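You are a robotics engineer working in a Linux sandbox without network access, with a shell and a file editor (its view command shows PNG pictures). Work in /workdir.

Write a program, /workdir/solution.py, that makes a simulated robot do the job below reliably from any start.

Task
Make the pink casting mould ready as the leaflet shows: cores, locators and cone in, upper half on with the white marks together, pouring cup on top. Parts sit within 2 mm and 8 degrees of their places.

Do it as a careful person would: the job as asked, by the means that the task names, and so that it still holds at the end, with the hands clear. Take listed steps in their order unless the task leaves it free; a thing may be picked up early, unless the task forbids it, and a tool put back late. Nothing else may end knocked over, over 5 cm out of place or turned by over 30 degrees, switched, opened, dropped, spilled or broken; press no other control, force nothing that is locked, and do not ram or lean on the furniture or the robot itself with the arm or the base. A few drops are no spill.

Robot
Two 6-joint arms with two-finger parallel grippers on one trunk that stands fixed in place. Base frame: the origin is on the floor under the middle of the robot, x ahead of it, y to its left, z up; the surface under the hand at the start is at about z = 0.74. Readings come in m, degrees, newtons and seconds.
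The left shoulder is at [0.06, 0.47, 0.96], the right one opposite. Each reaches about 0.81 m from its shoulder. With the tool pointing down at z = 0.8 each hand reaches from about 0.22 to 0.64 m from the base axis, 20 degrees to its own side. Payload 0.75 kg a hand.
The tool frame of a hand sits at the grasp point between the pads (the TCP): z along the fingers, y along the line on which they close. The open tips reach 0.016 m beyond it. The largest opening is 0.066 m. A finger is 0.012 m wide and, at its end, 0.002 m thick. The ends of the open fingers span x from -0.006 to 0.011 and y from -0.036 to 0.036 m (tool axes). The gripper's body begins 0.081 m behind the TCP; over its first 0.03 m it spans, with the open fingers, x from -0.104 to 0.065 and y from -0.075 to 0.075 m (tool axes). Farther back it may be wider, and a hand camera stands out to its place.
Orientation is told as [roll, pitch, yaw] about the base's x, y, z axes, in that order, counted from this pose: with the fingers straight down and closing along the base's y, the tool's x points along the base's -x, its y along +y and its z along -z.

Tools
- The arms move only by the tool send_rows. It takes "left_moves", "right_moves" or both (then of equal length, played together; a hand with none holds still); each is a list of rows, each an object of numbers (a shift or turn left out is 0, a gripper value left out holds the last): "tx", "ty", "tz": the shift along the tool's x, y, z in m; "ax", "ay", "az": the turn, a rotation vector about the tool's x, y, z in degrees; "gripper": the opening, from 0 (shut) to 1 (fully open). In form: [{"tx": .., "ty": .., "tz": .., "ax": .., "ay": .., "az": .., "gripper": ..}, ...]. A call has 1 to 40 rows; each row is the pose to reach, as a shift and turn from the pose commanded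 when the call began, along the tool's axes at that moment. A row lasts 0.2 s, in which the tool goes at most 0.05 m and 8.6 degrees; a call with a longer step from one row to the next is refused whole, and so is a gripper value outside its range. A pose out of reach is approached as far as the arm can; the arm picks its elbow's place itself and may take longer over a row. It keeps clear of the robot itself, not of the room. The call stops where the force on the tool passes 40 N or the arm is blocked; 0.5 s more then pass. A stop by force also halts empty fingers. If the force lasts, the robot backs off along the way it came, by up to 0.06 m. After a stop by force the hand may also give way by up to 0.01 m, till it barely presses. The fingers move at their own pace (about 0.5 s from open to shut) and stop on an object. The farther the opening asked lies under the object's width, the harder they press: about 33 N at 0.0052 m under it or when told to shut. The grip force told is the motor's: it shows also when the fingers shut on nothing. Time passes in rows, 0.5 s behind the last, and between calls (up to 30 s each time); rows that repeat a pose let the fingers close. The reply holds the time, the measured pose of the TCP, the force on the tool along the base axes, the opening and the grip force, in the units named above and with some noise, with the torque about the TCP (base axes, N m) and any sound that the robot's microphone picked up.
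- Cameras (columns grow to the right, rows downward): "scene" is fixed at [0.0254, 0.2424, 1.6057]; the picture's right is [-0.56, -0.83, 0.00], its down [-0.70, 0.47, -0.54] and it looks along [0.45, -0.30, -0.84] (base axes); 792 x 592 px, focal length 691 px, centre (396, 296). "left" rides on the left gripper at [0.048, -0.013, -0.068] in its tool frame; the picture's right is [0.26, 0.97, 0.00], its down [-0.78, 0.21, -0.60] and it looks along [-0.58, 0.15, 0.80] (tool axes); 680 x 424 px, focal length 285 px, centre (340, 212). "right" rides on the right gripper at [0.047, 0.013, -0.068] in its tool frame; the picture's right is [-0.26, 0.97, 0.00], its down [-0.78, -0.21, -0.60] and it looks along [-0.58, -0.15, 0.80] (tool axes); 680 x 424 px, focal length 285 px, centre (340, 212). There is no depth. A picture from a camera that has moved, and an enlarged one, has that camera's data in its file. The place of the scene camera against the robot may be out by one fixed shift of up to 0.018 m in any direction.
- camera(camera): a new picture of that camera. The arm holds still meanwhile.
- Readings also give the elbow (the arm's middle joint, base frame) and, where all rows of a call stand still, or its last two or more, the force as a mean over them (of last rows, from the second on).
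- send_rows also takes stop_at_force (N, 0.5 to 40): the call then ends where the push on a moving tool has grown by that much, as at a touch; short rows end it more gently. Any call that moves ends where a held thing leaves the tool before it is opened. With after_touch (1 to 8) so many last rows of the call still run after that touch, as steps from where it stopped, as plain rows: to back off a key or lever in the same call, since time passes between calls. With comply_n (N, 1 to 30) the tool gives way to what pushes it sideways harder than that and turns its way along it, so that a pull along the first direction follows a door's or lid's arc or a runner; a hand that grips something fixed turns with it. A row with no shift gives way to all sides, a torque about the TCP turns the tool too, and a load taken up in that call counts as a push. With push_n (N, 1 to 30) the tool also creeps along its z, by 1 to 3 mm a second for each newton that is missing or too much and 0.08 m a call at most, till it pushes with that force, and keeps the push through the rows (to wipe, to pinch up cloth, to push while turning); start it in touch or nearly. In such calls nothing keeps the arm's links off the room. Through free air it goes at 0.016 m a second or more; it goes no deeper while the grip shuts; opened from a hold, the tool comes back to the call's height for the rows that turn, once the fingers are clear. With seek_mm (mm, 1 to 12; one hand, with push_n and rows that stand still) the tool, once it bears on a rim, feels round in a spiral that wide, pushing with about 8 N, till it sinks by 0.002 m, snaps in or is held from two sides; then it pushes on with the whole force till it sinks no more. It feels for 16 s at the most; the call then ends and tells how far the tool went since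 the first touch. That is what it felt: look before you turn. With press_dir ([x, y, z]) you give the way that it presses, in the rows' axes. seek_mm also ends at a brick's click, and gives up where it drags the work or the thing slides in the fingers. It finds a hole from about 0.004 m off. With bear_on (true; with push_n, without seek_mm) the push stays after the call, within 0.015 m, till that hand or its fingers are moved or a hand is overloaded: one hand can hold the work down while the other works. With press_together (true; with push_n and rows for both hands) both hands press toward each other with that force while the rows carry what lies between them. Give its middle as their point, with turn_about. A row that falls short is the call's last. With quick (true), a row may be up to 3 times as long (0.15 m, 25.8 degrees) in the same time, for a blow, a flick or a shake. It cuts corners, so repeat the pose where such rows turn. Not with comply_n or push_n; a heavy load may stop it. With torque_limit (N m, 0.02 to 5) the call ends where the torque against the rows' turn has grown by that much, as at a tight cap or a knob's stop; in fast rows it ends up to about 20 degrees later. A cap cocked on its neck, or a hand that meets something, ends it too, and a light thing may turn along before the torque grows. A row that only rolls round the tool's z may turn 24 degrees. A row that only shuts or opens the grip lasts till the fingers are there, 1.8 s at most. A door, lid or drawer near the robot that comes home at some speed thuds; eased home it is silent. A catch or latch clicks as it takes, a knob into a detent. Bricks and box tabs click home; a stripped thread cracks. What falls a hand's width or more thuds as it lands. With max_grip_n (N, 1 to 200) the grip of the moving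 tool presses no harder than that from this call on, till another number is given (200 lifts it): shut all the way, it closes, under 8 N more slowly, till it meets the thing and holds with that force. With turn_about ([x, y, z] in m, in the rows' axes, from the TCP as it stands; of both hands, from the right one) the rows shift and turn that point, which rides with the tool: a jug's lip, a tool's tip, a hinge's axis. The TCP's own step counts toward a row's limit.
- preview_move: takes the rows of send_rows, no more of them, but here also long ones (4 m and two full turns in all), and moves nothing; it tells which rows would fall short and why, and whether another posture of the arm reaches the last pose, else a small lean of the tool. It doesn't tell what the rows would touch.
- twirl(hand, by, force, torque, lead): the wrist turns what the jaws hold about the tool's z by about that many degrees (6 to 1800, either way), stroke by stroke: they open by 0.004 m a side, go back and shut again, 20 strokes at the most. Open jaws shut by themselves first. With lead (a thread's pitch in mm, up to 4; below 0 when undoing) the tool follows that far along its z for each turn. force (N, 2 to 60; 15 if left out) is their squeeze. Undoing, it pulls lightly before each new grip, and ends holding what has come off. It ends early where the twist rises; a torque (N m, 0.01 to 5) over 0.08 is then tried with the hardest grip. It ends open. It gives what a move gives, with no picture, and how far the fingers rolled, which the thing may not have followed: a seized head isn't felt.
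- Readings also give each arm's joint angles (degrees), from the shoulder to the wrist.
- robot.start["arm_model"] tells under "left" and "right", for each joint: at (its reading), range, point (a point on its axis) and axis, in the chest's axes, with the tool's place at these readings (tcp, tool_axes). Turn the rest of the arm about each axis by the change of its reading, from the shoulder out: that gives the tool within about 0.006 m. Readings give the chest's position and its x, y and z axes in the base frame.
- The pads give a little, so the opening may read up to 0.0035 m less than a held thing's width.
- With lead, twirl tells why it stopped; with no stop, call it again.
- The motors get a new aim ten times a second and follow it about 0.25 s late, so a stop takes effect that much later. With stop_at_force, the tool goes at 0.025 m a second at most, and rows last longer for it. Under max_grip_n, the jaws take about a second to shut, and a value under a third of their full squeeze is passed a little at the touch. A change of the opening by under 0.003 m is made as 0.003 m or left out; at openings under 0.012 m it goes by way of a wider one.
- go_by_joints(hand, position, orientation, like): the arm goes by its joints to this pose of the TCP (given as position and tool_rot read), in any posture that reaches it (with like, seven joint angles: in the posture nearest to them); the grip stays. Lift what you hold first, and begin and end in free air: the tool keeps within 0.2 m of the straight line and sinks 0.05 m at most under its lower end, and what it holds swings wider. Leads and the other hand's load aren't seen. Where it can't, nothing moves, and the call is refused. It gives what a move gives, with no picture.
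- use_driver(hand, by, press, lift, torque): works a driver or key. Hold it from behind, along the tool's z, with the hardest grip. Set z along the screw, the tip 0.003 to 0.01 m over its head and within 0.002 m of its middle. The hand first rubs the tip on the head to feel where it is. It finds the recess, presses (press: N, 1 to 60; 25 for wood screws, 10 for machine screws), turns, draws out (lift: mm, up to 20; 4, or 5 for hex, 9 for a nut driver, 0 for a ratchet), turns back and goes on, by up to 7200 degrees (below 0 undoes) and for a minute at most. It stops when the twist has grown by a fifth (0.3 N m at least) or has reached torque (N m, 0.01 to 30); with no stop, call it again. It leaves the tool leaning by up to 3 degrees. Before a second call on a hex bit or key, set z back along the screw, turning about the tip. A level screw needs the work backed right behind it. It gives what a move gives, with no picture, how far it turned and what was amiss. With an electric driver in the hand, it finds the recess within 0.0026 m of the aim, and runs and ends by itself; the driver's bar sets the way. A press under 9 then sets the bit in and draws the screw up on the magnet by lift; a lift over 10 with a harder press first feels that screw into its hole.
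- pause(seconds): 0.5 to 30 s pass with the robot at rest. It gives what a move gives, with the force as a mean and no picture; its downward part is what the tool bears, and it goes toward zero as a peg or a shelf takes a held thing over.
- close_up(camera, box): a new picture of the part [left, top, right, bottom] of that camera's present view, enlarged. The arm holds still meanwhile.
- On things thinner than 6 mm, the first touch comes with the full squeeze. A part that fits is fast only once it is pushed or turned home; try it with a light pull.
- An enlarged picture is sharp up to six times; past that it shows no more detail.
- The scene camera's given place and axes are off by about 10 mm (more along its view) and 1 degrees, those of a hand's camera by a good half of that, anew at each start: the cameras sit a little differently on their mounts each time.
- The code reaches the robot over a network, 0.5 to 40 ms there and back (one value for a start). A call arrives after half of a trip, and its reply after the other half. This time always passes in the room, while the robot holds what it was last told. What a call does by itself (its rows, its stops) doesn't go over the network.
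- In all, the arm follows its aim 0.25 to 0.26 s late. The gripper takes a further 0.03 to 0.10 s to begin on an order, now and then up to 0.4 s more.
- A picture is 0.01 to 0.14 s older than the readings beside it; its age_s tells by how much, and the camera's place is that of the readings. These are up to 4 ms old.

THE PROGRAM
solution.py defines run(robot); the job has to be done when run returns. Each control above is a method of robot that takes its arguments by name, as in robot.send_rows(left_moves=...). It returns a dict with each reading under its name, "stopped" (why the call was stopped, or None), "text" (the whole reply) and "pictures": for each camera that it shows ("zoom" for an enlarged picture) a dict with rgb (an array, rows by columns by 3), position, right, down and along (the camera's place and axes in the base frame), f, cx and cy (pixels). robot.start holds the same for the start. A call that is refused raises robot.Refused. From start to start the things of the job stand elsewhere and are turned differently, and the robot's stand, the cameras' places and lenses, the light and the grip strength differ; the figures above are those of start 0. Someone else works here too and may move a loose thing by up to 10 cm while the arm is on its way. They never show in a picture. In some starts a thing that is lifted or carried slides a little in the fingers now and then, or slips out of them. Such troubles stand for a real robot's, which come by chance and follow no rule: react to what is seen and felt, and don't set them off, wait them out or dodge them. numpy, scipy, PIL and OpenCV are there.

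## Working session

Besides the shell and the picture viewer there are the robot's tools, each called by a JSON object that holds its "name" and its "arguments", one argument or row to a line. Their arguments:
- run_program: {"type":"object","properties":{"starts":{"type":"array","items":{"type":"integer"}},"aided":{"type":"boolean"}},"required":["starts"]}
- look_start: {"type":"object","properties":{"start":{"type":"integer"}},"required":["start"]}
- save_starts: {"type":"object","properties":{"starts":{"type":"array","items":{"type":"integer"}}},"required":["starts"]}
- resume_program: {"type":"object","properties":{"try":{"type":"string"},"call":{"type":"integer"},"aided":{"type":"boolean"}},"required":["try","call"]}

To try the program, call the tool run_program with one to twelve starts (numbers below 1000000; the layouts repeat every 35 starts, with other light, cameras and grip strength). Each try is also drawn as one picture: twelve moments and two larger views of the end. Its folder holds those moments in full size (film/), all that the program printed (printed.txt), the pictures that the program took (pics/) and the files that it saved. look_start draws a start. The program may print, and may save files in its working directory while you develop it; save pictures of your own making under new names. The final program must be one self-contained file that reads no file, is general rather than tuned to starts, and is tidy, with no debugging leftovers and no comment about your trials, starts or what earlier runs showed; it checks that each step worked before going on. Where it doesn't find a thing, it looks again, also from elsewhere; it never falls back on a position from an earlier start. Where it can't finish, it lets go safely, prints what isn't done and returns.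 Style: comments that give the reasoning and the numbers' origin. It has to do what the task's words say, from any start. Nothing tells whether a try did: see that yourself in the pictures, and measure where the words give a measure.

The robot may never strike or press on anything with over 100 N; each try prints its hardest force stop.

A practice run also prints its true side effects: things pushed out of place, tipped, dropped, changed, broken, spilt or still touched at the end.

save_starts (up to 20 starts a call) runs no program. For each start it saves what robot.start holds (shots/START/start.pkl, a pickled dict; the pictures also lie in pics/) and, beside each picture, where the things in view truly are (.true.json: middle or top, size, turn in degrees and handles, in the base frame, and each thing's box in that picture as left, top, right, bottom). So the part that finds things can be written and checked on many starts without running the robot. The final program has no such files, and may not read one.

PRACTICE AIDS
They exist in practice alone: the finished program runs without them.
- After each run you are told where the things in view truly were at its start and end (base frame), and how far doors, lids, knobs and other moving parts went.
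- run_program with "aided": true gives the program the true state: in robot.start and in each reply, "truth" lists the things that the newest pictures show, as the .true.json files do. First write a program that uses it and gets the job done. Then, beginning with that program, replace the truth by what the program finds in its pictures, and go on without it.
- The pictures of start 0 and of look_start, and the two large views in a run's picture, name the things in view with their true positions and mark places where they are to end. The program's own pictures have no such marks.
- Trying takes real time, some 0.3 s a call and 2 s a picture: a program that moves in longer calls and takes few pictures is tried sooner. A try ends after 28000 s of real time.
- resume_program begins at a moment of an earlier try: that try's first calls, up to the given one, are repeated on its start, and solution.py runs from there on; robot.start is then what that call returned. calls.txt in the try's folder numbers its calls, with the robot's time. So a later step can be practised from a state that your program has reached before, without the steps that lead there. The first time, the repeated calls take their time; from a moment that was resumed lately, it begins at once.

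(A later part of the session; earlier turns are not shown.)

{"name": "run_program", "arguments": {
  "starts": [10,13,14,15,17,19,21,22,24,25,26,27],
  "aided": true
}}

```text
start 10: the program ran to its end; ended at 950 s after 611 calls; force stops 0; side effects: none; picture: runs/018_start10/film.png
truly, at the start (base frame, m): lower mould half middle [0.41, -0.023, 0.762], turned -90.0 degrees; drop core middle [0.332, 0.112, 0.763], turned -80.0 degrees; drop core middle [0.298, 0.086, 0.763], turned -15.0 degrees; drop core middle [0.28, 0.22, 0.751], turned 150.0 degrees; drop core middle [0.542, 0.015, 0.751], turned 90.0 degrees; round core middle [0.273, 0.164, 0.751], turned 1.0 degrees; round core middle [0.424, 0.29, 0.763], turned 45.0 degrees; round core middle [0.446, 0.201, 0.763], turned 78.0 degrees; round core middle [0.43, 0.086, 0.763], turned 93.0 degrees; domed locator middle [0.343, 0.277, 0.762], turned 149.0 degrees; domed locator middle [0.382, 0.112, 0.762], turned -90.0 degrees; domed locator middle [0.386, 0.152, 0.762], turned -127.0 degrees; spreader cone middle [0.562, 0.1, 0.75], turned 53.0 degrees; upper mould half middle [0.436, -0.255, 0.773], turned 79.0 degrees; pouring cup middle [0.526, 0.228, 0.775], turned -112.0 degrees; mould board middle [0.41, -0.023, 0.753], turned -90.0 degrees
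truly, at the end (base frame, m): lower mould half middle [0.411, -0.021, 0.762], turned -89.0 degrees; spreader cone middle [0.412, -0.021, 0.778], turned 147.0 degrees; upper mould half middle [0.411, -0.02, 0.793], turned -89.0 degrees; pouring cup middle [0.411, -0.02, 0.823], turned 159.0 degrees; folded work t-shirt middle [0.422, 0.491, 0.769], turned -89.0 degrees; folded work t-shirt middle [0.428, 0.483, 0.749], turned -91.0 degrees; polishing cloth middle [0.458, -0.497, 0.756], its own corners [[0.374, -0.463, 0.741], [0.354, -0.545, 0.742], [0.524, -0.495, 0.741], [0.495, -0.372, 0.741]], 32% lying open
158   confirm cone 0.10 False [ 0.   1.8  0.1 -0.   0.  -1.2] TRUE [ 13.7  -0.4 -14.2] t138
158 LOSE cone [321. 160. 776.] lean 90
165   confirm cone 0.26 False [ 0.1  0.8 -0.2  0.   0.   0. ] TRUE [ 4.1  0.1 -1.8] t138
165 LOSE cone [331. 161. 764.] lean 0
192 restate left [-0.2  0.2  0.3  3.2 -0.6 -3. ]
411   confirm round core 0.11 False [-1.8  4.9  0.1  0.   0.   0. ] TRUE [-80.6 -52.5  -0.1] t
411 LOSE round core [419. 292. 763.] lean 0
611 END 1752s cpu 33s pics 188 c1.1 d1 d2 d1 d1 r1 r1 r1 r1 l1.1 l1.1 l2.1 u2 p1

start 13: the program ran to its end; ended at 739 s after 501 calls; force stops 0; side effects: none; picture: runs/018_start13/film.png
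truly, at the start (base frame, m): lower mould half middle [0.381, -0.063, 0.762], turned 5.0 degrees; drop core middle [0.332, 0.062, 0.763], turned -80.0 degrees; drop core middle [0.488, 0.09, 0.763], turned 45.0 degrees; drop core middle [0.407, 0.19, 0.763], turned 16.0 degrees; round core middle [0.359, 0.092, 0.763], turned 80.0 degrees; round core middle [0.434, 0.224, 0.763], turned 164.0 degrees; round core middle [0.403, 0.119, 0.763], turned 137.0 degrees; round core middle [0.434, 0.062, 0.763], turned -90.0 degrees; domed locator middle [0.431, 0.153, 0.762], turned -29.0 degrees; domed locator middle [0.396, 0.067, 0.762], turned -16.0 degrees; domed locator middle [0.3, 0.075, 0.762], turned -19.0 degrees; spreader cone middle [0.544, -0.102, 0.757], turned -82.0 degrees; upper mould half middle [0.41, -0.298, 0.773], turned -55.0 degrees; pouring cup middle [0.519, 0.175, 0.775], turned 115.0 degrees; mould board middle [0.41, -0.073, 0.753], turned -90.0 degrees; folded work t-shirt middle [0.422, 0.441, 0.769], turned -89.0 degrees
truly, at the end (base frame, m): lower mould half middle [0.382, -0.062, 0.762], turned 5.0 degrees; spreader cone middle [0.382, -0.062, 0.778], turned -75.0 degrees; upper mould half middle [0.382, -0.062, 0.793], turned 5.0 degrees; pouring cup middle [0.382, -0.062, 0.823], turned 27.0 degrees; folded work t-shirt middle [0.422, 0.441, 0.769], turned -89.0 degrees; folded work t-shirt middle [0.428, 0.433, 0.749], turned -91.0 degrees; polishing cloth middle [0.458, -0.547, 0.756], its own corners [[0.374, -0.513, 0.741], [0.354, -0.595, 0.742], [0.524, -0.545, 0.741], [0.495, -0.422, 0.741]], 32% lying open
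501 END 1279s cpu 28s pics 159 c1.1 d1 d1 d2 d1 r1 r1 r1 r1 l1 l1 l1 u1 p1

start 14: the program ran to its end; ended at 941 s after 592 calls; force stops 0; side effects: none; picture: runs/018_start14/film.png
truly, at the start (base frame, m): lower mould half middle [0.46, -0.073, 0.762], turned -90.0 degrees; drop core middle [0.382, 0.062, 0.763], turned -80.0 degrees; drop core middle [0.343, -0.078, 0.763], turned -126.0 degrees; drop core middle [0.36, 0.161, 0.763], turned -12.0 degrees; drop core middle [0.59, -0.031, 0.751], turned -56.0 degrees; round core middle [0.38, 0.109, 0.763], turned -90.0 degrees; round core middle [0.444, 0.212, 0.763], turned -60.0 degrees; round core middle [0.403, 0.204, 0.763], turned -126.0 degrees; round core middle [0.484, 0.062, 0.763], turned -90.0 degrees; domed locator middle [0.472, 0.171, 0.762], turned -176.0 degrees; domed locator middle [0.453, 0.069, 0.762], turned 131.0 degrees; domed locator middle [0.525, 0.065, 0.762], turned -159.0 degrees; spreader cone middle [0.325, -0.003, 0.757], turned 5.0 degrees; upper mould half middle [0.427, -0.296, 0.773], turned -79.0 degrees; pouring cup middle [0.572, 0.143, 0.775], turned 113.0 degrees; folded work t-shirt middle [0.472, 0.441, 0.769], turned -89.0 degrees
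truly, at the end (base frame, m): lower mould half middle [0.458, -0.079, 0.762], turned -91.0 degrees; upper mould half middle [0.457, -0.079, 0.793], turned -92.0 degrees; pouring cup middle [0.457, -0.079, 0.823], turned 107.0 degrees; folded work t-shirt middle [0.472, 0.441, 0.769], turned -89.0 degrees; folded work t-shirt middle [0.478, 0.433, 0.749], turned -91.0 degrees; polishing cloth middle [0.508, -0.547, 0.756], its own corners [[0.424, -0.513, 0.741], [0.404, -0.595, 0.742], [0.574, -0.545, 0.741], [0.545, -0.422, 0.741]], 32% lying open
156 missing {'drop core': 1}
320   learn right [-4.2 -5.1 -0.2  0.2 -0.  -0.2] False
320 LOSE drop core [498. -38. 773.] lean 0
322   learn right [-4.3 -5.2  0.4 -0.1  0.1 -0.3] False
459   learn left [ 1.7 -1.   0.2 -0.1  0.1 -1.1] False
592 END 1638s cpu 32s pics 190 c1 d1 d1 d1 d1.1 r1 r2 r1 r1 l1.1 l2 l1 u1 p1

start 15: the program ran to its end; ended at 1335 s after 880 calls; force stops 0; side effects: none; picture: runs/018_start15/film.png
truly, at the start (base frame, m): lower mould half middle [0.41, -0.023, 0.762], turned -90.0 degrees; drop core middle [0.332, 0.112, 0.763], turned -80.0 degrees; drop core middle [0.274, 0.093, 0.745], turned 98.0 degrees; drop core middle [0.353, 0.206, 0.763], turned -18.0 degrees; drop core middle [0.273, -0.076, 0.751], turned 107.0 degrees; round core middle [0.54, -0.052, 0.751], turned 31.0 degrees; round core middle [0.32, 0.218, 0.763], turned 128.0 degrees; round core middle [0.43, 0.272, 0.763], turned 51.0 degrees; round core middle [0.434, 0.112, 0.763], turned -90.0 degrees; domed locator middle [0.448, 0.208, 0.762], turned -1.0 degrees; domed locator middle [0.382, 0.112, 0.762], turned -90.0 degrees; domed locator middle [0.297, 0.159, 0.762], turned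 -27.0 degrees; spreader cone middle [0.562, -0.007, 0.75], turned -33.0 degrees; upper mould half middle [0.32, -0.258, 0.773], turned 95.0 degrees; pouring cup middle [0.48, 0.257, 0.775], turned -90.0 degrees; mould board middle [0.41, -0.023, 0.753], turned -90.0 degrees
truly, at the end (base frame, m): lower mould half middle [0.414, -0.024, 0.762], turned -91.0 degrees; spreader cone middle [0.414, -0.024, 0.778], turned -173.0 degrees; upper mould half middle [0.413, -0.023, 0.793], turned -91.0 degrees; pouring cup middle [0.413, -0.024, 0.823], turned -179.0 degrees; folded work t-shirt middle [0.422, 0.491, 0.769], turned -89.0 degrees; folded work t-shirt middle [0.428, 0.483, 0.749], turned -91.0 degrees; polishing cloth middle [0.458, -0.497, 0.756], its own corners [[0.374, -0.463, 0.741], [0.354, -0.545, 0.742], [0.524, -0.495, 0.741], [0.495, -0.372, 0.741]], 32% lying open
159 missing {'round core': 1}
169 ASIDE cone
176 LOSE cone [ 320. -131.  762.] lean 137
305 ASIDE drop core
311 LOSE drop core [342. 137. 764.] lean 89
353   confirm drop core 0.13 False [-0.7 -0.9 -0.   0.   0.   0.4] TRUE [-14.    8.1  -1.1] t9
353 LOSE drop core [321. 120. 758.] lean 90
880 END 2492s cpu 77s pics 266 c1.1 d1 d1.1 d1 d1 r2 r1.1 r2 r4 r2 r4 l1 l1.1 l2 u3 u2 p1

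start 17: the program ran to its end; ended at 1136 s after 680 calls; force stops 0; side effects: none; picture: runs/018_start17/film.png
truly, at the start (base frame, m): lower mould half middle [0.46, -0.073, 0.762], turned -90.0 degrees; drop core middle [0.382, 0.062, 0.763], turned -80.0 degrees; drop core middle [0.542, 0.097, 0.763], turned 138.0 degrees; drop core middle [0.344, 0.129, 0.763], turned 174.0 degrees; drop core middle [0.45, 0.107, 0.763], turned 103.0 degrees; round core middle [0.346, 0.007, 0.763], turned -2.0 degrees; round core middle [0.478, 0.234, 0.763], turned -118.0 degrees; round core middle [0.607, 0.158, 0.747], turned -91.0 degrees; round core middle [0.484, 0.062, 0.763], turned -90.0 degrees; domed locator middle [0.371, 0.204, 0.762], turned -98.0 degrees; domed locator middle [0.432, 0.062, 0.762], turned -90.0 degrees; domed locator middle [0.332, 0.049, 0.75], turned 100.0 degrees; spreader cone middle [0.595, 0.103, 0.757], turned 83.0 degrees; upper mould half middle [0.466, -0.273, 0.773], turned -180.0 degrees; pouring cup middle [0.53, 0.207, 0.775], turned -90.0 degrees; mould board middle [0.46, -0.073, 0.753], turned -90.0 degrees
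truly, at the end (base frame, m): lower mould half middle [0.463, -0.073, 0.762], turned -89.0 degrees; spreader cone middle [0.463, -0.073, 0.778], turned 76.0 degrees; upper mould half middle [0.463, -0.073, 0.793], turned -89.0 degrees; pouring cup middle [0.464, -0.073, 0.823], turned -158.0 degrees; folded work t-shirt middle [0.472, 0.441, 0.769], turned -89.0 degrees; folded work t-shirt middle [0.478, 0.433, 0.749], turned -91.0 degrees; polishing cloth middle [0.508, -0.547, 0.756], its own corners [[0.424, -0.513, 0.741], [0.404, -0.595, 0.742], [0.574, -0.545, 0.741], [0.545, -0.422, 0.741]], 32% lying open
239   confirm drop core 0.02 False [ 1.8  0.3 -0.  -0.   0.   0.1] TRUE [21.7 45.9  0. ] t0
239 LOSE drop core [280.   9. 751.] lean 0
287   learn right [-4.8 -0.2  0.  -0.  -0.1 -0.3] False
287 LOSE drop core [ 495. -107.  773.] lean 0
355   learn right [ 6.6 -0.8 -0.1 -0.   0.   0.5] False
598 ASIDE upper half
680 END 2064s cpu 36s pics 197 c1 d1.1 d2 d1.1 d2 r1.1 r1 r1 r1 l1.1 l1.1 l1 u3 u3 p1

start 19: the program ran to its end; ended at 1412 s after 782 calls; force stops 0; side effects: none; picture: runs/018_start19/film.png
truly, at the start (base frame, m): lower mould half middle [0.46, -0.073, 0.762], turned -90.0 degrees; drop core middle [0.382, 0.062, 0.763], turned -80.0 degrees; drop core middle [0.607, -0.099, 0.749], turned 110.0 degrees; drop core middle [0.606, 0.235, 0.749], turned 77.0 degrees; drop core middle [0.606, -0.04, 0.749], turned -89.0 degrees; round core middle [0.367, 0.093, 0.763], turned -138.0 degrees; round core middle [0.394, 0.211, 0.763], turned -9.0 degrees; round core middle [0.576, 0.144, 0.763], turned 105.0 degrees; round core middle [0.484, 0.062, 0.763], turned -90.0 degrees; domed locator middle [0.504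, 0.146, 0.762], turned 34.0 degrees; domed locator middle [0.432, 0.062, 0.762], turned -90.0 degrees; domed locator middle [0.322, 0.008, 0.75], turned 22.0 degrees; spreader cone middle [0.575, 0.078, 0.764], turned 128.0 degrees; upper mould half middle [0.514, -0.287, 0.773], turned -100.0 degrees; pouring cup middle [0.53, 0.207, 0.775], turned -90.0 degrees; mould board middle [0.46, -0.073, 0.753], turned -90.0 degrees
truly, at the end (base frame, m): lower mould half middle [0.461, -0.074, 0.762], turned -90.0 degrees; drop core middle [0.426, -0.04, 0.773], turned -135.0 degrees; drop core middle [0.426, -0.109, 0.773], turned 135.0 degrees; drop core middle [0.496, -0.11, 0.773], turned 46.0 degrees; drop core middle [0.594, -0.025, 0.745], turned 45.0 degrees; round core middle [0.367, 0.093, 0.763], turned -138.0 degrees; round core middle [0.394, 0.211, 0.763], turned -9.0 degrees; round core middle [0.576, 0.144, 0.763], turned 105.0 degrees; round core middle [0.484, 0.062, 0.763], turned -90.0 degrees; domed locator middle [0.504, 0.146, 0.762], turned 34.0 degrees; domed locator middle [0.33, 0.023, 0.747], turned -90.0 degrees; domed locator middle [0.322, 0.008, 0.75], turned 22.0 degrees; spreader cone middle [0.461, -0.075, 0.778], turned 18.0 degrees; upper mould half middle [0.514, -0.287, 0.773], turned -100.0 degrees; pouring cup middle [0.53, 0.207, 0.775], turned -90.0 degrees; folded work t-shirt middle [0.472, 0.441, 0.769], turned -89.0 degrees
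166 CANNOT PUT
168 ASIDE cone
175 LOSE cone [379. 170. 764.] lean 0
237   confirm drop core 0.08 False [ 1.3  2.3  0.   0.  -0.  -5.2] TRUE [ 3.5 11.7 -1.2] t90
237 LOSE drop core [ 379. -270.  758.] lean 90
336 CANNOT PUT
395 STOPPED send_rows stopped in row 5 (right hand): the held thing left the tool; the command
Giving up: too many tries have failed.
Not done: 1 x drop core
Not done: 4 x round core
Not done: 3 x locator
Not done: 1 x upper half
Not done: 1 x pouring cup
782 END 2074s cpu 108s pics 273 c3 c2 d1.1 d1 d1

start 21: the program ran to its end; ended at 816 s after 520 calls; force stops 0; side effects: none; picture: runs/018_start21/film.png
truly, at the start (base frame, m): lower mould half middle [0.41, -0.073, 0.762], turned -90.0 degrees; drop core middle [0.332, 0.062, 0.763], turned -80.0 degrees; drop core middle [0.519, -0.139, 0.763], turned -9.0 degrees; drop core middle [0.47, 0.116, 0.763], turned 108.0 degrees; drop core middle [0.365, 0.1, 0.763], turned 19.0 degrees; round core middle [0.27, 0.023, 0.751], turned -92.0 degrees; round core middle [0.331, 0.147, 0.763], turned -25.0 degrees; round core middle [0.298, 0.139, 0.763], turned -49.0 degrees; round core middle [0.434, 0.062, 0.763], turned -90.0 degrees; domed locator middle [0.362, 0.236, 0.762], turned 109.0 degrees; domed locator middle [0.389, 0.045, 0.762], turned 11.0 degrees; domed locator middle [0.239, 0.09, 0.747], turned 91.0 degrees; spreader cone middle [0.549, 0.094, 0.752], turned 81.0 degrees; upper mould half middle [0.41, -0.298, 0.773], turned -55.0 degrees; pouring cup middle [0.445, 0.17, 0.775], turned 8.0 degrees; mould board middle [0.41, -0.073, 0.753], turned -90.0 degrees
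truly, at the end (base frame, m): lower mould half middle [0.411, -0.072, 0.762], turned -90.0 degrees; spreader cone middle [0.411, -0.072, 0.778], turned 65.0 degrees; upper mould half middle [0.411, -0.072, 0.793], turned -90.0 degrees; pouring cup middle [0.411, -0.072, 0.823], turned -24.0 degrees; folded work t-shirt middle [0.422, 0.441, 0.769], turned -89.0 degrees; folded work t-shirt middle [0.428, 0.433, 0.749], turned -91.0 degrees; polishing cloth middle [0.458, -0.547, 0.756], its own corners [[0.374, -0.513, 0.741], [0.354, -0.595, 0.742], [0.524, -0.545, 0.741], [0.495, -0.422, 0.741]], 32% lying open
520 END 1400s cpu 29s pics 167 c1 d1 d1 d3 d1 r1 r1 r1 r1 l1.1 l1 l1.1 u1 p1

start 22: the program ran to its end; ended at 929 s after 632 calls; force stops 0; side effects: none; picture: runs/018_start22/film.png
truly, at the start (base frame, m): lower mould half middle [0.46, -0.073, 0.762], turned -90.0 degrees; drop core middle [0.382, 0.062, 0.763], turned -80.0 degrees; drop core middle [0.576, -0.084, 0.763], turned 108.0 degrees; drop core middle [0.351, 0.123, 0.763], turned 96.0 degrees; drop core middle [0.591, -0.046, 0.751], turned 138.0 degrees; round core middle [0.347, 0.067, 0.763], turned -103.0 degrees; round core middle [0.572, 0.159, 0.763], turned -162.0 degrees; round core middle [0.561, 0.126, 0.763], turned 22.0 degrees; round core middle [0.492, 0.054, 0.763], turned -69.0 degrees; domed locator middle [0.448, 0.231, 0.762], turned -87.0 degrees; domed locator middle [0.426, 0.054, 0.762], turned 121.0 degrees; domed locator middle [0.347, 0.012, 0.762], turned 86.0 degrees; spreader cone middle [0.305, -0.035, 0.75], turned 110.0 degrees; upper mould half middle [0.422, -0.307, 0.773], turned 10.0 degrees; pouring cup middle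 [0.496, 0.162, 0.775], turned 99.0 degrees; mould board middle [0.46, -0.073, 0.753], turned -90.0 degrees
truly, at the end (base frame, m): lower mould half middle [0.463, -0.072, 0.762], turned -90.0 degrees; spreader cone middle [0.463, -0.072, 0.778], turned -163.0 degrees; upper mould half middle [0.463, -0.072, 0.793], turned -91.0 degrees; pouring cup middle [0.463, -0.071, 0.823], turned 65.0 degrees; folded work t-shirt middle [0.472, 0.441, 0.769], turned -89.0 degrees; folded work t-shirt middle [0.478, 0.433, 0.749], turned -91.0 degrees; polishing cloth middle [0.508, -0.547, 0.756], its own corners [[0.424, -0.513, 0.741], [0.404, -0.595, 0.742], [0.574, -0.545, 0.741], [0.545, -0.422, 0.741]], 32% lying open
366 ASIDE round core
372 LOSE round core [371. 160. 763.] lean 0
400 CANNOT PUT
632 END 1640s cpu 31s pics 192 c2 d1 d1 d1 d2 r1.1 r1 r1 r1 r1 l1.1 l2 l3 u2 p1

start 24: the program ran to its end; ended at 1012 s after 631 calls; force stops 0; side effects: none; picture: runs/018_start24/film.png
truly, at the start (base frame, m): lower mould half middle [0.46, -0.073, 0.762], turned -90.0 degrees; drop core middle [0.382, 0.062, 0.763], turned -80.0 degrees; drop core middle [0.454, 0.1, 0.763], turned -112.0 degrees; drop core middle [0.357, 0.122, 0.763], turned -180.0 degrees; drop core middle [0.342, 0.064, 0.763], turned 55.0 degrees; round core middle [0.346, -0.178, 0.763], turned 58.0 degrees; round core middle [0.597, 0.2, 0.747], turned 91.0 degrees; round core middle [0.464, 0.193, 0.763], turned -33.0 degrees; round core middle [0.484, 0.062, 0.763], turned -90.0 degrees; domed locator middle [0.415, 0.165, 0.762], turned 106.0 degrees; domed locator middle [0.443, 0.044, 0.762], turned 15.0 degrees; domed locator middle [0.332, -0.038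, 0.75], turned -69.0 degrees; spreader cone middle [0.593, 0.029, 0.757], turned -71.0 degrees; upper mould half middle [0.521, -0.297, 0.773], turned -10.0 degrees; pouring cup middle [0.572, 0.135, 0.775], turned 133.0 degrees; mould board middle [0.46, -0.073, 0.753], turned -90.0 degrees
truly, at the end (base frame, m): lower mould half middle [0.461, -0.073, 0.762], turned -90.0 degrees; spreader cone middle [0.462, -0.073, 0.778], turned -41.0 degrees; upper mould half middle [0.462, -0.072, 0.793], turned -90.0 degrees; pouring cup middle [0.463, -0.073, 0.823], turned 101.0 degrees; folded work t-shirt middle [0.472, 0.441, 0.769], turned -89.0 degrees; folded work t-shirt middle [0.478, 0.433, 0.749], turned -91.0 degrees; polishing cloth middle [0.508, -0.547, 0.756], its own corners [[0.424, -0.513, 0.741], [0.404, -0.595, 0.742], [0.574, -0.545, 0.741], [0.545, -0.422, 0.741]], 32% lying open
147 STOPPED send_rows stopped in row 5 (left hand): the held thing left the tool; the commande
148 restate left [ 0.1 -1.7 -0.7 -0.1  0.5  0.2]
149 NO GRIP gap 0.0
149 LOSE cone [597.  19. 762.] lean 37
273 CANNOT PUT
275 ASIDE drop core
282 LOSE drop core [370. 170. 763.] lean 0
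631 END 1738s cpu 35s pics 186 c1 d2 d1 d1 d1 d1 r1 r1 r1 r1 l1 l1 l1 u2 p1

start 25: the program ran to its end; ended at 895 s after 576 calls; force stops 0; side effects: none; picture: runs/018_start25/film.png
truly, at the start (base frame, m): lower mould half middle [0.41, -0.073, 0.762], turned -90.0 degrees; drop core middle [0.332, 0.062, 0.763], turned -80.0 degrees; drop core middle [0.497, 0.104, 0.763], turned 93.0 degrees; drop core middle [0.42, 0.212, 0.763], turned 52.0 degrees; drop core middle [0.278, -0.083, 0.751], turned -163.0 degrees; round core middle [0.297, -0.034, 0.763], turned 42.0 degrees; round core middle [0.427, 0.174, 0.763], turned -103.0 degrees; round core middle [0.501, 0.157, 0.763], turned -44.0 degrees; round core middle [0.434, 0.062, 0.763], turned -90.0 degrees; domed locator middle [0.352, 0.168, 0.762], turned 112.0 degrees; domed locator middle [0.382, 0.062, 0.762], turned -90.0 degrees; domed locator middle [0.538, 0.088, 0.75], turned -58.0 degrees; spreader cone middle [0.276, 0.049, 0.757], turned -132.0 degrees; upper mould half middle [0.445, -0.285, 0.773], turned 10.0 degrees; pouring cup middle [0.48, 0.207, 0.775], turned -90.0 degrees; mould board middle [0.41, -0.073, 0.753], turned -90.0 degrees
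truly, at the end (base frame, m): lower mould half middle [0.41, -0.074, 0.762], turned -90.0 degrees; spreader cone middle [0.41, -0.074, 0.778], turned -170.0 degrees; upper mould half middle [0.41, -0.073, 0.793], turned -90.0 degrees; pouring cup middle [0.41, -0.074, 0.823], turned -146.0 degrees; folded work t-shirt middle [0.422, 0.441, 0.769], turned -89.0 degrees; folded work t-shirt middle [0.428, 0.433, 0.749], turned -91.0 degrees; polishing cloth middle [0.458, -0.547, 0.756], its own corners [[0.374, -0.513, 0.741], [0.354, -0.595, 0.742], [0.524, -0.545, 0.741], [0.495, -0.422, 0.741]], 32% lying open
447 ASIDE locator
453 LOSE locator [330. 150. 762.] lean 0
462   confirm locator 0.03 False [-1.7  0.4 -0.2  0.   0.   0. ] TRUE [ 17.2 -52.2   0.2] t0
462 LOSE locator [330. 151. 762.] lean 0
540 STOPPED send_rows stopped in row 3 (left hand): the held thing left the tool; the commande
541 restate left [-0.  -1.6 -0.6 -0.1  0.2 -0.2]
542 NO GRIP gap 0.0
576 END 1660s cpu 31s pics 183 c1.1 d1 d1 d1 d2 r1 r1 r2 r2 l1 l3.1 l1 u1 p1

start 26: the program ran to its end; ended at 1257 s after 758 calls; force stops 0; side effects: none; picture: runs/018_start26/film.png
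truly, at the start (base frame, m): lower mould half middle [0.41, -0.073, 0.762], turned -90.0 degrees; drop core middle [0.339, 0.073, 0.763], turned 122.0 degrees; drop core middle [0.497, 0.065, 0.763], turned -73.0 degrees; drop core middle [0.302, 0.223, 0.763], turned 26.0 degrees; drop core middle [0.543, 0.038, 0.746], turned -91.0 degrees; round core middle [0.279, -0.049, 0.751], turned -114.0 degrees; round core middle [0.401, 0.23, 0.763], turned 23.0 degrees; round core middle [0.42, 0.176, 0.763], turned 103.0 degrees; round core middle [0.426, 0.052, 0.763], turned -163.0 degrees; domed locator middle [0.295, 0.152, 0.762], turned -105.0 degrees; domed locator middle [0.382, 0.062, 0.762], turned -90.0 degrees; domed locator middle [0.556, -0.144, 0.747], turned -90.0 degrees; spreader cone middle [0.566, -0.06, 0.75], turned -14.0 degrees; upper mould half middle [0.41, -0.298, 0.773], turned -55.0 degrees; pouring cup middle [0.48, 0.207, 0.775], turned -90.0 degrees; mould board middle [0.41, -0.073, 0.753], turned -90.0 degrees
truly, at the end (base frame, m): lower mould half middle [0.41, -0.074, 0.762], turned -89.0 degrees; spreader cone middle [0.411, -0.074, 0.778], turned 166.0 degrees; upper mould half middle [0.41, -0.074, 0.793], turned -89.0 degrees; pouring cup middle [0.41, -0.073, 0.823], turned -39.0 degrees; folded work t-shirt middle [0.422, 0.441, 0.769], turned -89.0 degrees; folded work t-shirt middle [0.428, 0.433, 0.749], turned -91.0 degrees; polishing cloth middle [0.458, -0.547, 0.756], its own corners [[0.374, -0.513, 0.741], [0.354, -0.595, 0.742], [0.524, -0.545, 0.741], [0.495, -0.422, 0.741]], 32% lying open
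292 CANNOT PUT
297 restate left [ -3.2   5.    0.5  -2.7   3.4 -12. ]
310   confirm drop core 0.07 False [-4.  -0.7 -0.   0.  -0.  -0.1] TRUE [16.7 -1.5 -7.4] t0
310 LOSE drop core [363. 106. 770.] lean 1
347 ASIDE drop core
353 LOSE drop core [330. 179. 758.] lean 90
369 CANNOT PUT
758 END 2142s cpu 77s pics 208 c1 d2 d1.1 d1 d1 d1 r1 r1 r1 r1 l1.1 l1 l1.1 u1 p1

start 27: the program ran to its end; ended at 1082 s after 716 calls; force stops 0; side effects: none; picture: runs/018_start27/film.png
truly, at the start (base frame, m): lower mould half middle [0.41, -0.023, 0.762], turned -90.0 degrees; drop core middle [0.332, 0.112, 0.763], turned -80.0 degrees; drop core middle [0.295, -0.096, 0.763], turned 105.0 degrees; drop core middle [0.44, 0.257, 0.763], turned 99.0 degrees; drop core middle [0.547, -0.004, 0.751], turned 30.0 degrees; round core middle [0.33, 0.159, 0.763], turned -90.0 degrees; round core middle [0.266, 0.193, 0.747], turned -90.0 degrees; round core middle [0.401, 0.225, 0.763], turned 104.0 degrees; round core middle [0.434, 0.112, 0.763], turned -90.0 degrees; domed locator middle [0.459, 0.217, 0.762], turned -19.0 degrees; domed locator middle [0.382, 0.112, 0.762], turned -90.0 degrees; domed locator middle [0.545, 0.161, 0.75], turned -177.0 degrees; spreader cone middle [0.545, 0.107, 0.757], turned -98.0 degrees; upper mould half middle [0.445, -0.251, 0.773], turned 106.0 degrees; pouring cup middle [0.523, 0.231, 0.775], turned 153.0 degrees; mould board middle [0.41, -0.023, 0.753], turned -90.0 degrees
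truly, at the end (base frame, m): lower mould half middle [0.414, -0.026, 0.762], turned -90.0 degrees; spreader cone middle [0.414, -0.027, 0.778], turned 53.0 degrees; upper mould half middle [0.414, -0.026, 0.793], turned -91.0 degrees; pouring cup middle [0.414, -0.027, 0.823], turned 122.0 degrees; folded work t-shirt middle [0.422, 0.491, 0.769], turned -89.0 degrees; folded work t-shirt middle [0.428, 0.483, 0.749], turned -91.0 degrees; polishing cloth middle [0.458, -0.497, 0.756], its own corners [[0.374, -0.463, 0.741], [0.354, -0.545, 0.742], [0.524, -0.495, 0.741], [0.495, -0.372, 0.741]], 32% lying open
145 NO GRIP gap 0.0
148 LOSE cone [540. 110. 756.] lean 34
175   seated cone False 0.24 0.96 0.3 7.6 TRUE [-1.1  1.   4. ] t22
175 LOSE cone [406. -22. 778.] lean 0
284 CANNOT PUT
419 CANNOT PUT
421 ASIDE round core
716 END 2045s cpu 35s pics 223 c1 c1.1 d1 d1 d1.1 d2 d1 r1 r1.1 r1 r1 r4 l2.1 l1.1 l2.1 l1 u3
```

```bash
cd /workdir; grep -v TEXT runs/018_start19/log.txt | awk '$1>=215 && $1<=520' | grep -v "learn\|carried" | cut -c1-170
```

```text
 220   confirm drop core 0.61 True [-0.  -1.7 -0.3 -0.  -0.   0.3] TRUE [0.2 1.2 3. ] t90
 222   settle [ 0.8 -0.5  0.3] -> [ 0.8 -0.5  0.3  0.1  0.1 -0.1] 0
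 224   gap 11.799999999999999
 225   held 0.72 0.76 0.76 [-0.1  0.1 -0.8  9.3 -0.4  6.5] gap 11.8 TRUE [-0.6  1.3  2. ] t90
 229   held 0.78 0.75 0.76 [ 0.1  0.1 -0.2 -0.2  0.4  0.1] gap 11.8 TRUE [-1.3  1.8  1.2] t89
 229 SET DOWN drop core [ 380. -270.  758.] lean 90 tilt 32
 234   at [-1.   0.4  0.  -0.2  0.1  0.1]
 234 PICK drop core [ 379. -270.  758.] lean 90 right tilt 50 camdown roll -0 width 12.9 
 237   confirm drop core 0.08 False [ 1.3  2.3  0.   0.  -0.  -5.2] TRUE [ 3.5 11.7 -1.2] t90
 237 LOSE drop core [ 379. -270.  758.] lean 90
 237 examine [ 379.  -269.7  758.1]
 242   recognise drop core [ 384. -259.  759.] lean 90 0.69 TRUE [ 0.1  3.8 -2.4] t90
 242   gap 66.0
 242 PICK drop core [ 384. -259.  759.] lean 90 right tilt 30 camup roll 0 width 22.0 
 244   confirm drop core 0.85 True [ 0.2  0.1 -0.1  0.  -0.  -0.2] TRUE [-0.1  3.8 -1.4] t90
 246   settle [-0.4  0.2 -0.8] -> [-0.4  0.2 -0.8 -0.2  0.2 -0.2] 0
 248   gap 20.9
 249   held 0.99 1.00 0.99 [ 0.5 -0.1 -0.2 -0.  -3.8  0. ] gap 20.9 TRUE [ 0.6  3.9 -1.4] t89
 253   held 0.99 0.99 0.99 [-0.1 -0.   0.2 -0.  -0.6  0. ] gap 20.9 TRUE [-0.2 -0.8  1.8] t90
 253 SET DOWN drop core [ 390. -210.  758.] lean 90 tilt 25
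 258   at [ 0.1 -0.1  0.   0.2 -0.  -0.1]
 258 PICK drop core [ 390. -210.  758.] lean 90 right tilt 45 camdown roll 0 width 16.8 
 260   confirm drop core 0.75 True [ 0.1  0.2  0.4  0.   0.  -0. ] TRUE [-0.9 -0.   0.5] t90
 263   settle [-1.5 -1.4  0.4] -> [-0.2  0.1 -0.5 -0.   0.5  0.1] 1
 265   gap 15.6
 266   held 0.77 0.77 0.76 [ 0.4  0.1 -0.6  0.8 -0.4 -0.4] gap 15.6 TRUE [0.4 0.2 0.7] t90
 270   held 0.82 0.82 0.82 [-0.   0.   0.  -0.5 -0.2  0.3] gap 15.6 TRUE [-1.5  4.6 -1.7] t179
 270 SET DOWN drop core [ 380. -340.  763.] lean 0 tilt 46
 275   at [ 0.3  0.1  0.   0.  -0.   0.3]
 275 PICK drop core [ 380. -340.  763.] lean 0 right tilt 0 camup roll -0 width 12.7 
 278   confirm drop core 0.71 True [ 0.3  0.9  0.6 -0.  -0.   0.8] TRUE [-2.4  4.2 -0.6] t180
 280   settle [ 1.  -0.3 -0.4] -> [ 1.  -0.3 -0.4  0.1  0.  -0.1] 0
 282   gap 11.5
 283   held 0.76 0.75 0.57 [ 0.3  0.  -0.4 -0.1  0.6 -1.3] gap 11.5 TRUE [-2.5  3.8  0.2] t179
 283 INSERT drop core [ 36.8  36.8 -10. ] tilt 1 camdown
 288   held 0.77 0.76 0.75 [ 0.2  0.1 -0.4 -0.1  0.2  1.4] gap 11.5 TRUE [ 2.2  3.1 -0.9] t179
 294   swing from [-0.2  0.8  4.6] calls 4 to [0.9 0.8 7.7]
 296 STOPPED send_rows stopped in row 2 (right hand): it sank and bears again, or is held from two sides; the commanded pose is now the measured one
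 296 restate right [ 0.  -0.3 -0.4  0.  -0.1  0. ]
 297   seek [-1.1 -1.2 -8.4 -0.8  0.6 -0.1] dt 15
 298   held 0.70 0.71 0.70 [ 0.2  0.  -1.4 -0.3 -5.5 -0.5] gap 11.5 TRUE [ 1.3  2.8 -0.7] t175
 298   down True [-0.3 -0.6 -0.7] [ 0.1  0.1  0.7  4.3 -2.4  0.7] [-0.3, -0.6, 4.9] TRUE [ 1.3  2.8 -0.7] t175
 302   seated drop core True 0.45 0.47 0.4 0.7 TRUE [2.2 2.8 0. ] t180
 302 PICK drop core [381.  63. 763.] lean 0 left tilt 15 camdown roll -0 width 12.7 
 305   confirm drop core 0.72 True [ 1.3 -2.   1.1  0.   0.   0.3] TRUE [ 3.4  3.  -1.1] t0
 309   settle [-2.5  1.7 -1.3] -> [-0.4 -0.6  1.  -0.1 -0.1 -0.2] 2
 311   gap 11.5
 312   held 0.75 0.74 0.74 [-0.   0.2  0.5 -0.2  0.6  0.1] gap 11.5 TRUE [ 2.3  3.4 -1.1] t0
 312 INSERT drop core [ 36.8 -36.8 -10. ] tilt 16 camdown
 316   held 0.75 0.75 0.74 [ 0.4 -0.  -0.4 -0.1 -0.2 -0.2] gap 11.5 TRUE [ 2.8 -0.4 -0.3] t0
 321   swing from [-1.3  1.8  0.4] calls 3 to [-1.3  1.2  0.9]
 322   held 0.80 0.81 0.83 [-0.7 -0.  -0.   0.2 -4.8  0.2] gap 11.5 TRUE [ 2.1 -1.1 -0.2] t5
 322   down True [-1.3  1.2  0.9] [-0.   0.2  1.1 -2.9 -3.8 -0.3] [-6.0, 6.8, 3.0] TRUE [ 2.1 -1.1 -0.2] t5
 326   seated drop core True 0.65 0.67 0.8 2.0 TRUE [ 1.4 -0.7  1. ] t5
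 326 PICK drop core [605. 239. 746.] lean 90 left tilt 5 camdown roll -1 width 12.9 
 328   confirm drop core 0.59 True [-0.2 -0.1 -1.6  0.  -0.   0.5] TRUE [ 3.7 -2.2  4.4] t90
 330   settle [ 0.2 -0.9  0.5] -> [ 0.2 -0.9  0.5  0.1  0.1 -0.1] 0
 332   gap 11.799999999999999
 333   held 0.72 0.75 0.74 [-0.   0.1  1.1  2.1  0.3  0.2] gap 11.8 TRUE [ 3.  -2.   4.9] t89
 336   held 0.75 0.74 0.74 [ 0.1 -0.2  1.1  7.8  0.9 -0.9] gap 11.8 TRUE [2.5 4.5 1.1] t91
 336 CANNOT PUT
 337   held 0.74 0.74 0.60 [-0.   0.  -0.  -0.1 -0.4 -0.3] gap 11.8 TRUE [2.5 4.5 1.1] t91
 340   held 0.76 0.77 0.76 [-0.  -0.   0.   0.   0.1 -0.1] gap 11.8 TRUE [1.7 1.4 1.8] t90
 340 SET DOWN drop core [380.  20. 758.] lean 90 tilt 12
 345   at [-0.1 -0.3  0.  -0.3 -0.2 -0. ]
 345 PICK drop core [380.  20. 758.] lean 90 right tilt 40 camup roll 0 width 12.9 
 351   confirm drop core 0.54 True [ 2.5 -0.3 -0.5 -0.  -0.  -0.6] TRUE [0.1 1.7 2.4] t90
 353   settle [-0.2 -0.1 -0.1] -> [-0.2 -0.1 -0.1  0.1  0.3 -0.1] 0
 355   gap 11.5
 356   held 0.66 0.64 0.64 [-0.3 -0.1  0.1  1.9 -0.3  1.3] gap 11.5 TRUE [0.2 1.9 3. ] t90
 359   held 0.62 0.61 0.60 [-0.1  0.   0.  -0.1 -0.4 -0.2] gap 11.5 TRUE [-2.4 -0.7 -0.5] t1
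 359 SET DOWN drop core [ 380. -270.  763.] lean 0 tilt 49
 364   at [-0.4 -0.2  0.  -0.  -0.  -0.3]
 364 PICK drop core [ 380. -270.  763.] lean 0 right tilt 0 camup roll -0 width 12.7 
 367   confirm drop core 0.64 True [-1.   1.   0.1  0.   0.   0.7] TRUE [-1.2 -1.6 -0.1] t0
 371   settle [2.5 1.6 0.9] -> [ 1.1  0.6  0.4 -0.2 -0.3 -0.3] 2
 373   gap 11.5
 374   held 0.60 0.48 0.48 [-0.2 -0.   0.3 -0.4  0.4  0.3] gap 11.5 TRUE [-1.4 -1.7  0.2] t0
 374 INSERT drop core [-36.8  36.8 -10. ] tilt 1 camdown
 379   held 0.63 0.63 0.31 [ 0.2  0.1 -0.8 -0.3  0.   0.2] gap 11.5 TRUE [-2.3  2.6 -0.4] t1
 383   swing from [0.7 1.4 5.8] calls 3 to [-0.1  0.5  1.2]
 384   held 0.60 0.60 0.25 [ 0.1  0.   0.4 -0.1  0.8  0.3] gap 11.5 TRUE [-1.3  1.3  0.1] t1
 384   down True [-0.1  0.5  1.2] [-0.2  0.7  0.8  1.1 -0.  -0.4] [-2.4, -2.7, 1.4] TRUE [-1.3  1.3  0.1] t1
 388   seated drop core True 0.69 0.69 0.1 1.6 TRUE [-1.4  1.7  0. ] t0
 388 PICK drop core [607. -37. 747.] lean 90 right tilt 33 camdown roll 0 width 20.0 PINCH
 390   confirm drop core 0.40 True [ 4.1 -0.1  0.1  0.  -0.  -0.8] TRUE [-3.3 -0.4  2.4] t90
 393   settle [ 1.3 -0.7 -1.2] -> [-0.   0.2  1.   0.4 -0.1  0.1] 1
 395 STOPPED send_rows stopped in row 5 (right hand): the held thing left the tool; the commanded pose is now the measured one
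 396 restate right [ 0.1 -1.4 -1.6  0.2  0.7 -0.3]
 397 NO GRIP gap 0.0
 397 LOSE drop core [615. -32. 762.] lean 89
 397 examine [614.5 -31.9 762. ]
 399 survey 4 ()
 410 examine [594. -44. 762.]
 415   recognise drop core [595. -43. 750.] lean 0 0.70 TRUE [3.1 2.  0.6] t0
 415 missing {}
 415 PICK drop core [595. -43. 751.] lean 0 right tilt 30 camup roll -0 width 12.7 
 418   confirm drop core 0.77 True [-0.  -0.5  0.1  0.  -0.   1.1] TRUE [ 3.1  2.5 -0.1] t0
 422   settle [-1.3 -0.2  0.4] -> [ 2.3  1.9  4.8  0.3 -0.7 -0. ] 2
 424 STOPPED send_rows stopped in row 5 (right hand): the held thing left the tool; the commanded pose is now the measured one
 425 restate right [ 0.  -1.4 -1.4  0.   0.6 -0.3]
 426 NO GRIP gap 0.0
 426 LOSE drop core [599. -39. 762.] lean 2
 426 examine [598.8 -39.3 762. ]
 431   recognise drop core [594. -25. 746.] lean 89 0.68 TRUE [ 2.4  2.3 -1.1] t90
 431 survey 12 ()
 467   upper [ 516.5 -284.9  752.2] lean 0.3 score 0.80 TRUE [-0.2  0.2 -0.2] t0
 467 examine [586. -24. 762.]
 472   recognise drop core [594. -25. 746.] lean 90 0.65 TRUE [ 1.8  1.9 -1.1] t90
 472 examine [486.  62. 762.]
 477 restate left [-0.3  0.7 -3.7  0.2  1.6 -0.4]
 480   recognise round core [485.  64. 763.] lean 1 0.77 TRUE [ 1.1 -0.   0.3] t0
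 480 examine [506. 148. 762.]
 485   recognise locator [505. 148. 759.] lean 2 0.61 TRUE [1.8 0.5 3.1] t0
 485 examine [530. 206. 762.]
 490   recognise pouring cup [531. 211. 774.] lean 0 0.51 TRUE [ 1.6 -1.5  1.1] t0
 490 examine [580. 146. 762.]
 495   recognise round core [576. 148. 759.] lean 1 0.54 TRUE [ 2.1 -1.4  3.7] t0
 495 examine [394. 214. 762.]
 500   recognise round core [395. 211. 762.] lean 1 0.52 TRUE [1.1 2.6 1.4] t0
 500 examine [364.  92. 762.]
 504   recognise round core [368.  92. 765.] lean 2 0.69 TRUE [ 1.1  3.3 -2.1] t0
 504 examine [334.  18. 762.]
 508   recognise locator [331.  21. 750.] lean 86 0.35 TRUE [ 1.2  4.  -3. ] t90
 508 examine [324.   4. 762.]
 512   recognise locator [324.   5. 752.] lean 21 0.50 TRUE [ 0.2  4.7 -1.9] t0
 512 missing {}
 512 survey 12 ()
```

```bash
cd /workdir && cat exp/mv2.py show.py; ./py exp/mv2.py 018_start19 386 426; grep -v TEXT runs/018_start19/log.txt | awk '$1>=150 && $1<=222' | grep -v "learn\|carried" | cut -c1-170
```

```text
from dev import *
import sys
D=pickle.load(open(f'runs/{sys.argv[1]}/rec.pkl','rb')); a,b=int(sys.argv[2]),int(sys.argv[3])
for m in D['moves']:
    if a<=m['n']<=b:
        print(m['n'],'want',m['goal']-m['before'],'got',m['got']-m['before'],'aim-got',m['aim']-m['got'],'err',origin(tcp_of(m['side'],m['got']))-origin(tcp_of(m['side'],m['goal'])),m['force'])
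"""show.py run n1 n2 ... : pictures with their fits"""
from dev import *
import sys
KIND={k.name:k for k in LEAFLET_ORDER}
def recs(run): return {r['name']:r for r in load(run)['rec']}
def pic(r,g=.8):
    v=view_of(r); im=bgr(v,g)
    for n,f in r['fits']: draw(im,v,KIND[n].solid,v.place@f)
    return im
if __name__=='__main__':
    R=recs(sys.argv[1]); N=[]
    for a in sys.argv[2:]:
        lo,hi=(a.split('-')*2)[:2]; N+=[n for n in R if int(lo)<=n<=int(hi)]
    c=2 if len(N)<=4 else 3 if len(N)<=9 else 4
    montage([pic(R[n]) for n in N],'v/m.png',c,{2:1,3:.8,4:.62}[c],[str(n) for n in N])
387 want [ 0.   -2.65 -1.73  0.    4.38 -0.  ] got [-0.01 -2.67 -1.58  0.09  4.29 -0.01] aim-got [ 0.06 -2.99 -0.96 -0.14  0.41  0.06] err [-0.38 -0.05 -0.56] [-0.6, -1.8, -2.3]
389 want [  1.68  11.95 -12.18 -10.83 -30.45 -73.19] got [  1.68  11.91 -11.91 -10.98 -30.52 -73.18] aim-got [ 0.14 -0.32 -1.17 -0.06 -0.46 -0.19] err [-0.31 -0.84 -1.12] [-7.3, -5.8, 0.8]
392 want [-0.11  5.64 -3.82 -0.81 -0.92  1.69] got [-0.23  5.61 -3.38 -0.97 -1.68  1.92] aim-got [ 0.04 -0.33 -1.43  0.05  0.28  0.08] err [ 1.27 -0.8  -1.3 ] [-7.0, -6.6, 3.2]
393 want [ 0.11 -0.33  0.4   0.    0.    0.  ] got [ 0.04 -0.56  0.69  0.39 -0.19 -0.3 ] aim-got [ 0.26 -2.97 -0.63 -0.28  0.43  0.22] err [-0.03  0.11  0.99] [8.6, 8.5, -2.5]
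396 want [ 0.   -2.58 -0.66  0.54  3.18 -0.81] got [ 0.02 -4.29 -0.28  0.53  2.62 -0.79] aim-got [ 0.08 -1.43 -1.63  0.19  0.7  -0.28] err [ 2.92  3.05 19.02] [-0.9, -1.0, -1.7]
398 want [ 0.57 -7.81 18.49  3.01 -6.62 -5.3 ] got [ 0.6  -6.93 19.19  3.1  -7.31 -5.11] aim-got [ 0.06 -1.08 -0.72 -0.21  0.33  0.08] err [ -3.08  -1.73 -13.53] [3.2, 3.6, 1.5]
401 want [ -8.89 -10.12  -7.77  22.45  19.4  133.02] got [ -8.89  -9.94  -8.1   22.3   19.33 133.22] aim-got [-0.09 -3.06 -0.74  0.36  0.13  0.1 ] err [1.27 0.2  0.13] [0.1, -0.8, -2.6]
404 want [  19.45    0.51    2.55  -22.33    5.43 -125.16] got [  19.25    0.84    2.59  -22.2     5.77 -125.51] aim-got [ 0.29 -0.74 -0.   -0.32 -0.22  0.17] err [ 0.3  -2.34 -4.19] [-3.4, -3.9, -0.2]
407 want [-17.21  -9.19  12.49  22.41 -12.62 125.55] got [-17.19  -9.15  12.24  22.68 -12.57 125.28] aim-got [-0.12 -2.83  0.21 -0.07 -0.53  0.56] err [0.09 1.28 1.46] [7.0, 3.8, 0.6]
409 want [-11.13   7.44 -13.26   9.39  14.66 -25.07] got [-11.17   7.6  -13.64   9.31  14.7  -25.2 ] aim-got [-0.06 -0.51 -0.53  0.33  0.07 -0.03] err [ 1.31 -0.23  0.45] [-5.0, -1.8, 0.0]
411 want [  9.91  10.28   3.17  -7.22 -21.37  21.33] got [  9.93  10.03   3.89  -7.17 -22.02  21.32] aim-got [ 0.09 -0.13 -0.6  -0.1   0.2   0.33] err [-0.47 -0.44 -0.99] [1.6, 0.8, 1.5]
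414 want [  11.94   -1.67    5.03  -37.15   -1.59 -103.96] got [  11.84   -1.38    4.82  -37.41   -1.41 -103.71] aim-got [ 0.   -0.55  0.04  0.01 -0.44  0.07] err [ 1.13 -1.55 -1.88] [1.0, 1.7, 1.9]
417 want [  -4.4     5.74   -8.94   11.16   -1.78 -204.52] got [  -4.42    5.81   -9.19   11.39   -1.98 -204.61] aim-got [-0.09 -0.41 -0.65 -0.15 -0.26 -0.07] err [0.82 1.32 1.04] [-7.5, -6.1, 1.4]
420 want [-0.21  3.64  0.72  0.23 -3.79 -0.88] got [-0.13  3.26  1.4   0.1  -4.08 -0.9 ] aim-got [-0.17 -0.   -1.4   0.06 -0.1  -0.08] err [-1.32 -0.19  0.42] [-5.7, -4.6, 1.7]
421 want [-0.06  0.27 -0.42  0.    0.    0.  ] got [-0.16  0.19 -0.02  0.01 -0.31  0.01] aim-got [-0.04 -0.04 -1.52 -0.12  0.36  0.12] err [ 0.08 -1.21 -1.05] [-5.4, -4.2, 1.6]
422 want [ 0.08 -0.02 -0.13  0.    0.    0.  ] got [ 0.16  0.02 -0.98 -0.33  0.4   0.38] aim-got [ 0.04 -1.48 -0.47  0.22 -0.37 -0.25] err [2.2  1.87 4.7 ] [-0.7, -0.8, -0.1]
425 want [ 0.   -2.53 -0.91  0.49  3.4  -0.68] got [-0.03 -4.09 -0.36  0.49  2.92 -0.5 ] aim-got [ 0.01 -1.41 -1.44  0.03  0.56 -0.31] err [ 2.05  1.39 15.51] [-1.4, -0.8, -1.2]
 150   held 0.86 0.86 0.87 [-0.3 -0.  -0.2  1.1 -5.6 -0.7] gap 24.5 TRUE [ 0.7 -0.   0.3] t6
 150   down False [ 0.9 -2.3  3.3] [ 1.3 -3.6  3.7 -6.3 -2.  -0. ] [-4.4, 6.4, 5.8] TRUE [ 0.7 -0.   0.3] t6
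 152   held 0.92 0.93 0.93 [ 0.5 -0.2 -0.5  0.5  1.  -0.2] gap 24.5 TRUE [ 1.1 -1.  -0.2] t1
 156   swing from [ 2.3 -2.4  7.4] calls 2 to [ 3.4 -3.4  8.7]
 157   held 0.90 0.89 0.89 [-0.3  0.1  0.3 -0.2 -0.6  0.1] gap 24.5 TRUE [ 0.2 -0.2 -0.3] t1
 157   down False [ 3.4 -3.4  8.7] [ 3.7 -3.8  8.6 -1.2 -1.2 -0. ] [5.3, -6.0, -0.9] TRUE [ 0.2 -0.2 -0.3] t1
 159   held 0.93 0.93 0.93 [ 0.3 -0.1 -0.4  0.2  0.5 -0.1] gap 24.5 TRUE [-0.4 -1.   0. ] t0
 161   swing from [ 0.6 -1.   3.8] calls 1 to [-0.  -1.1  2.8]
 163   held 0.89 0.90 0.90 [ 0.4  0.  -1.3 -0.6 -8.4  0.4] gap 24.5 TRUE [0.9 0.4 0.3] t8
 163   down False [-0.2 -1.   2.9] [ 0.3 -1.6  4.  -7.1 -4.7 -0.3] [-6.3, 10.3, 6.5] TRUE [0.9 0.4 0.3] t8
 165   held 0.92 0.92 0.92 [ 0.1  0.   0.  -0.6 -8.8  0.2] gap 24.7 TRUE [ 0.6  0.6 -0.4] t10
 166 CANNOT PUT
 168   held 0.89 0.88 0.88 [-0.1  0.   0.2 -0.  -0.3 -0. ] gap 24.7 TRUE [-0.5  1.2  0.1] t11
 168 ASIDE cone
 170 SET DOWN cone [380. 170. 764.] lean 0 tilt 8
 175   at [-1.5  0.5  0.   0.   0.  -0.3]
 175 LOSE cone [379. 170. 764.] lean 0
 175 examine [378.5 170.5 764. ]
 180   recognise cone [378. 171. 764.] lean 1 0.57 TRUE [-0.   2.8 -0.5] t0
 180 PICK cone [378. 171. 764.] lean 0 left tilt 25 camup roll 0 width 26.0 
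 183   confirm cone 0.99 True [-0.3 -1.9  1.1  0.   0.   0. ] TRUE [ 0.3  4.7 -1.1] t0
 186   settle [-1.1  0.5  1.7] -> [-1.2  0.1 -0.5  0.1 -0.  -0.1] 1
 188   gap 24.5
 189   held 0.98 0.98 0.98 [ 0.1  0.2 -0.  -0.   0.2 -0. ] gap 24.5 TRUE [ 0.3  4.1 -1.4] t0
 189 INSERT cone [ 0.  0. -6.] tilt 25 camup
 193   held 0.99 0.99 0.99 [ 0.  -0.  -0.2  0.  -0.2  0. ] gap 24.5 TRUE [ 0.8  0.7 -0.7] t0
 199   swing from [ 2.6 -2.5  9.6] calls 4 to [ 2.  -2.1  6.3]
 200   held 0.98 0.98 0.98 [-0. -0.  0. -0. -0. -0.] gap 24.5 TRUE [-0.1 -0.2 -0.2] t2
 200   down False [ 2.  -2.1  6.3] [ 2.  -2.1  6.3 -0.6 -0.5 -0.2] [4.7, -5.4, -0.1] TRUE [-0.1 -0.2 -0.2] t2
 202   held 0.97 0.97 0.97 [-0.  -0.   0.   0.   0.2  0. ] gap 24.5 TRUE [-0.2  0.3 -0.4] t2
 207   swing from [ 1.5 -2.   7. ] calls 4 to [-0.9 -0.1  2.4]
 209   held 0.99 0.99 0.99 [ 0.2 -0.1 -0.3 -0.  -0.2 -0. ] gap 24.5 TRUE [0.8 1.1 0.1] t0
 209   down True [-0.5 -0.7 -0.3] [-0.5 -0.7 -0.  -0.6 -0.5 -0.1] [2.1, -3.3, 9.2] TRUE [0.8 1.1 0.1] t0
 213   seated cone True 1.00 1.00 0.1 2.7 TRUE [ 0.7 -0.4  0. ] t0
 213 PICK drop core [609. -96. 746.] lean 90 right tilt 30 camup roll 3 width 12.9 
 220   confirm drop core 0.61 True [-0.  -1.7 -0.3 -0.  -0.   0.3] TRUE [0.2 1.2 3. ] t90
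 222   settle [ 0.8 -0.5  0.3] -> [ 0.8 -0.5  0.3  0.1  0.1 -0.1] 0
```

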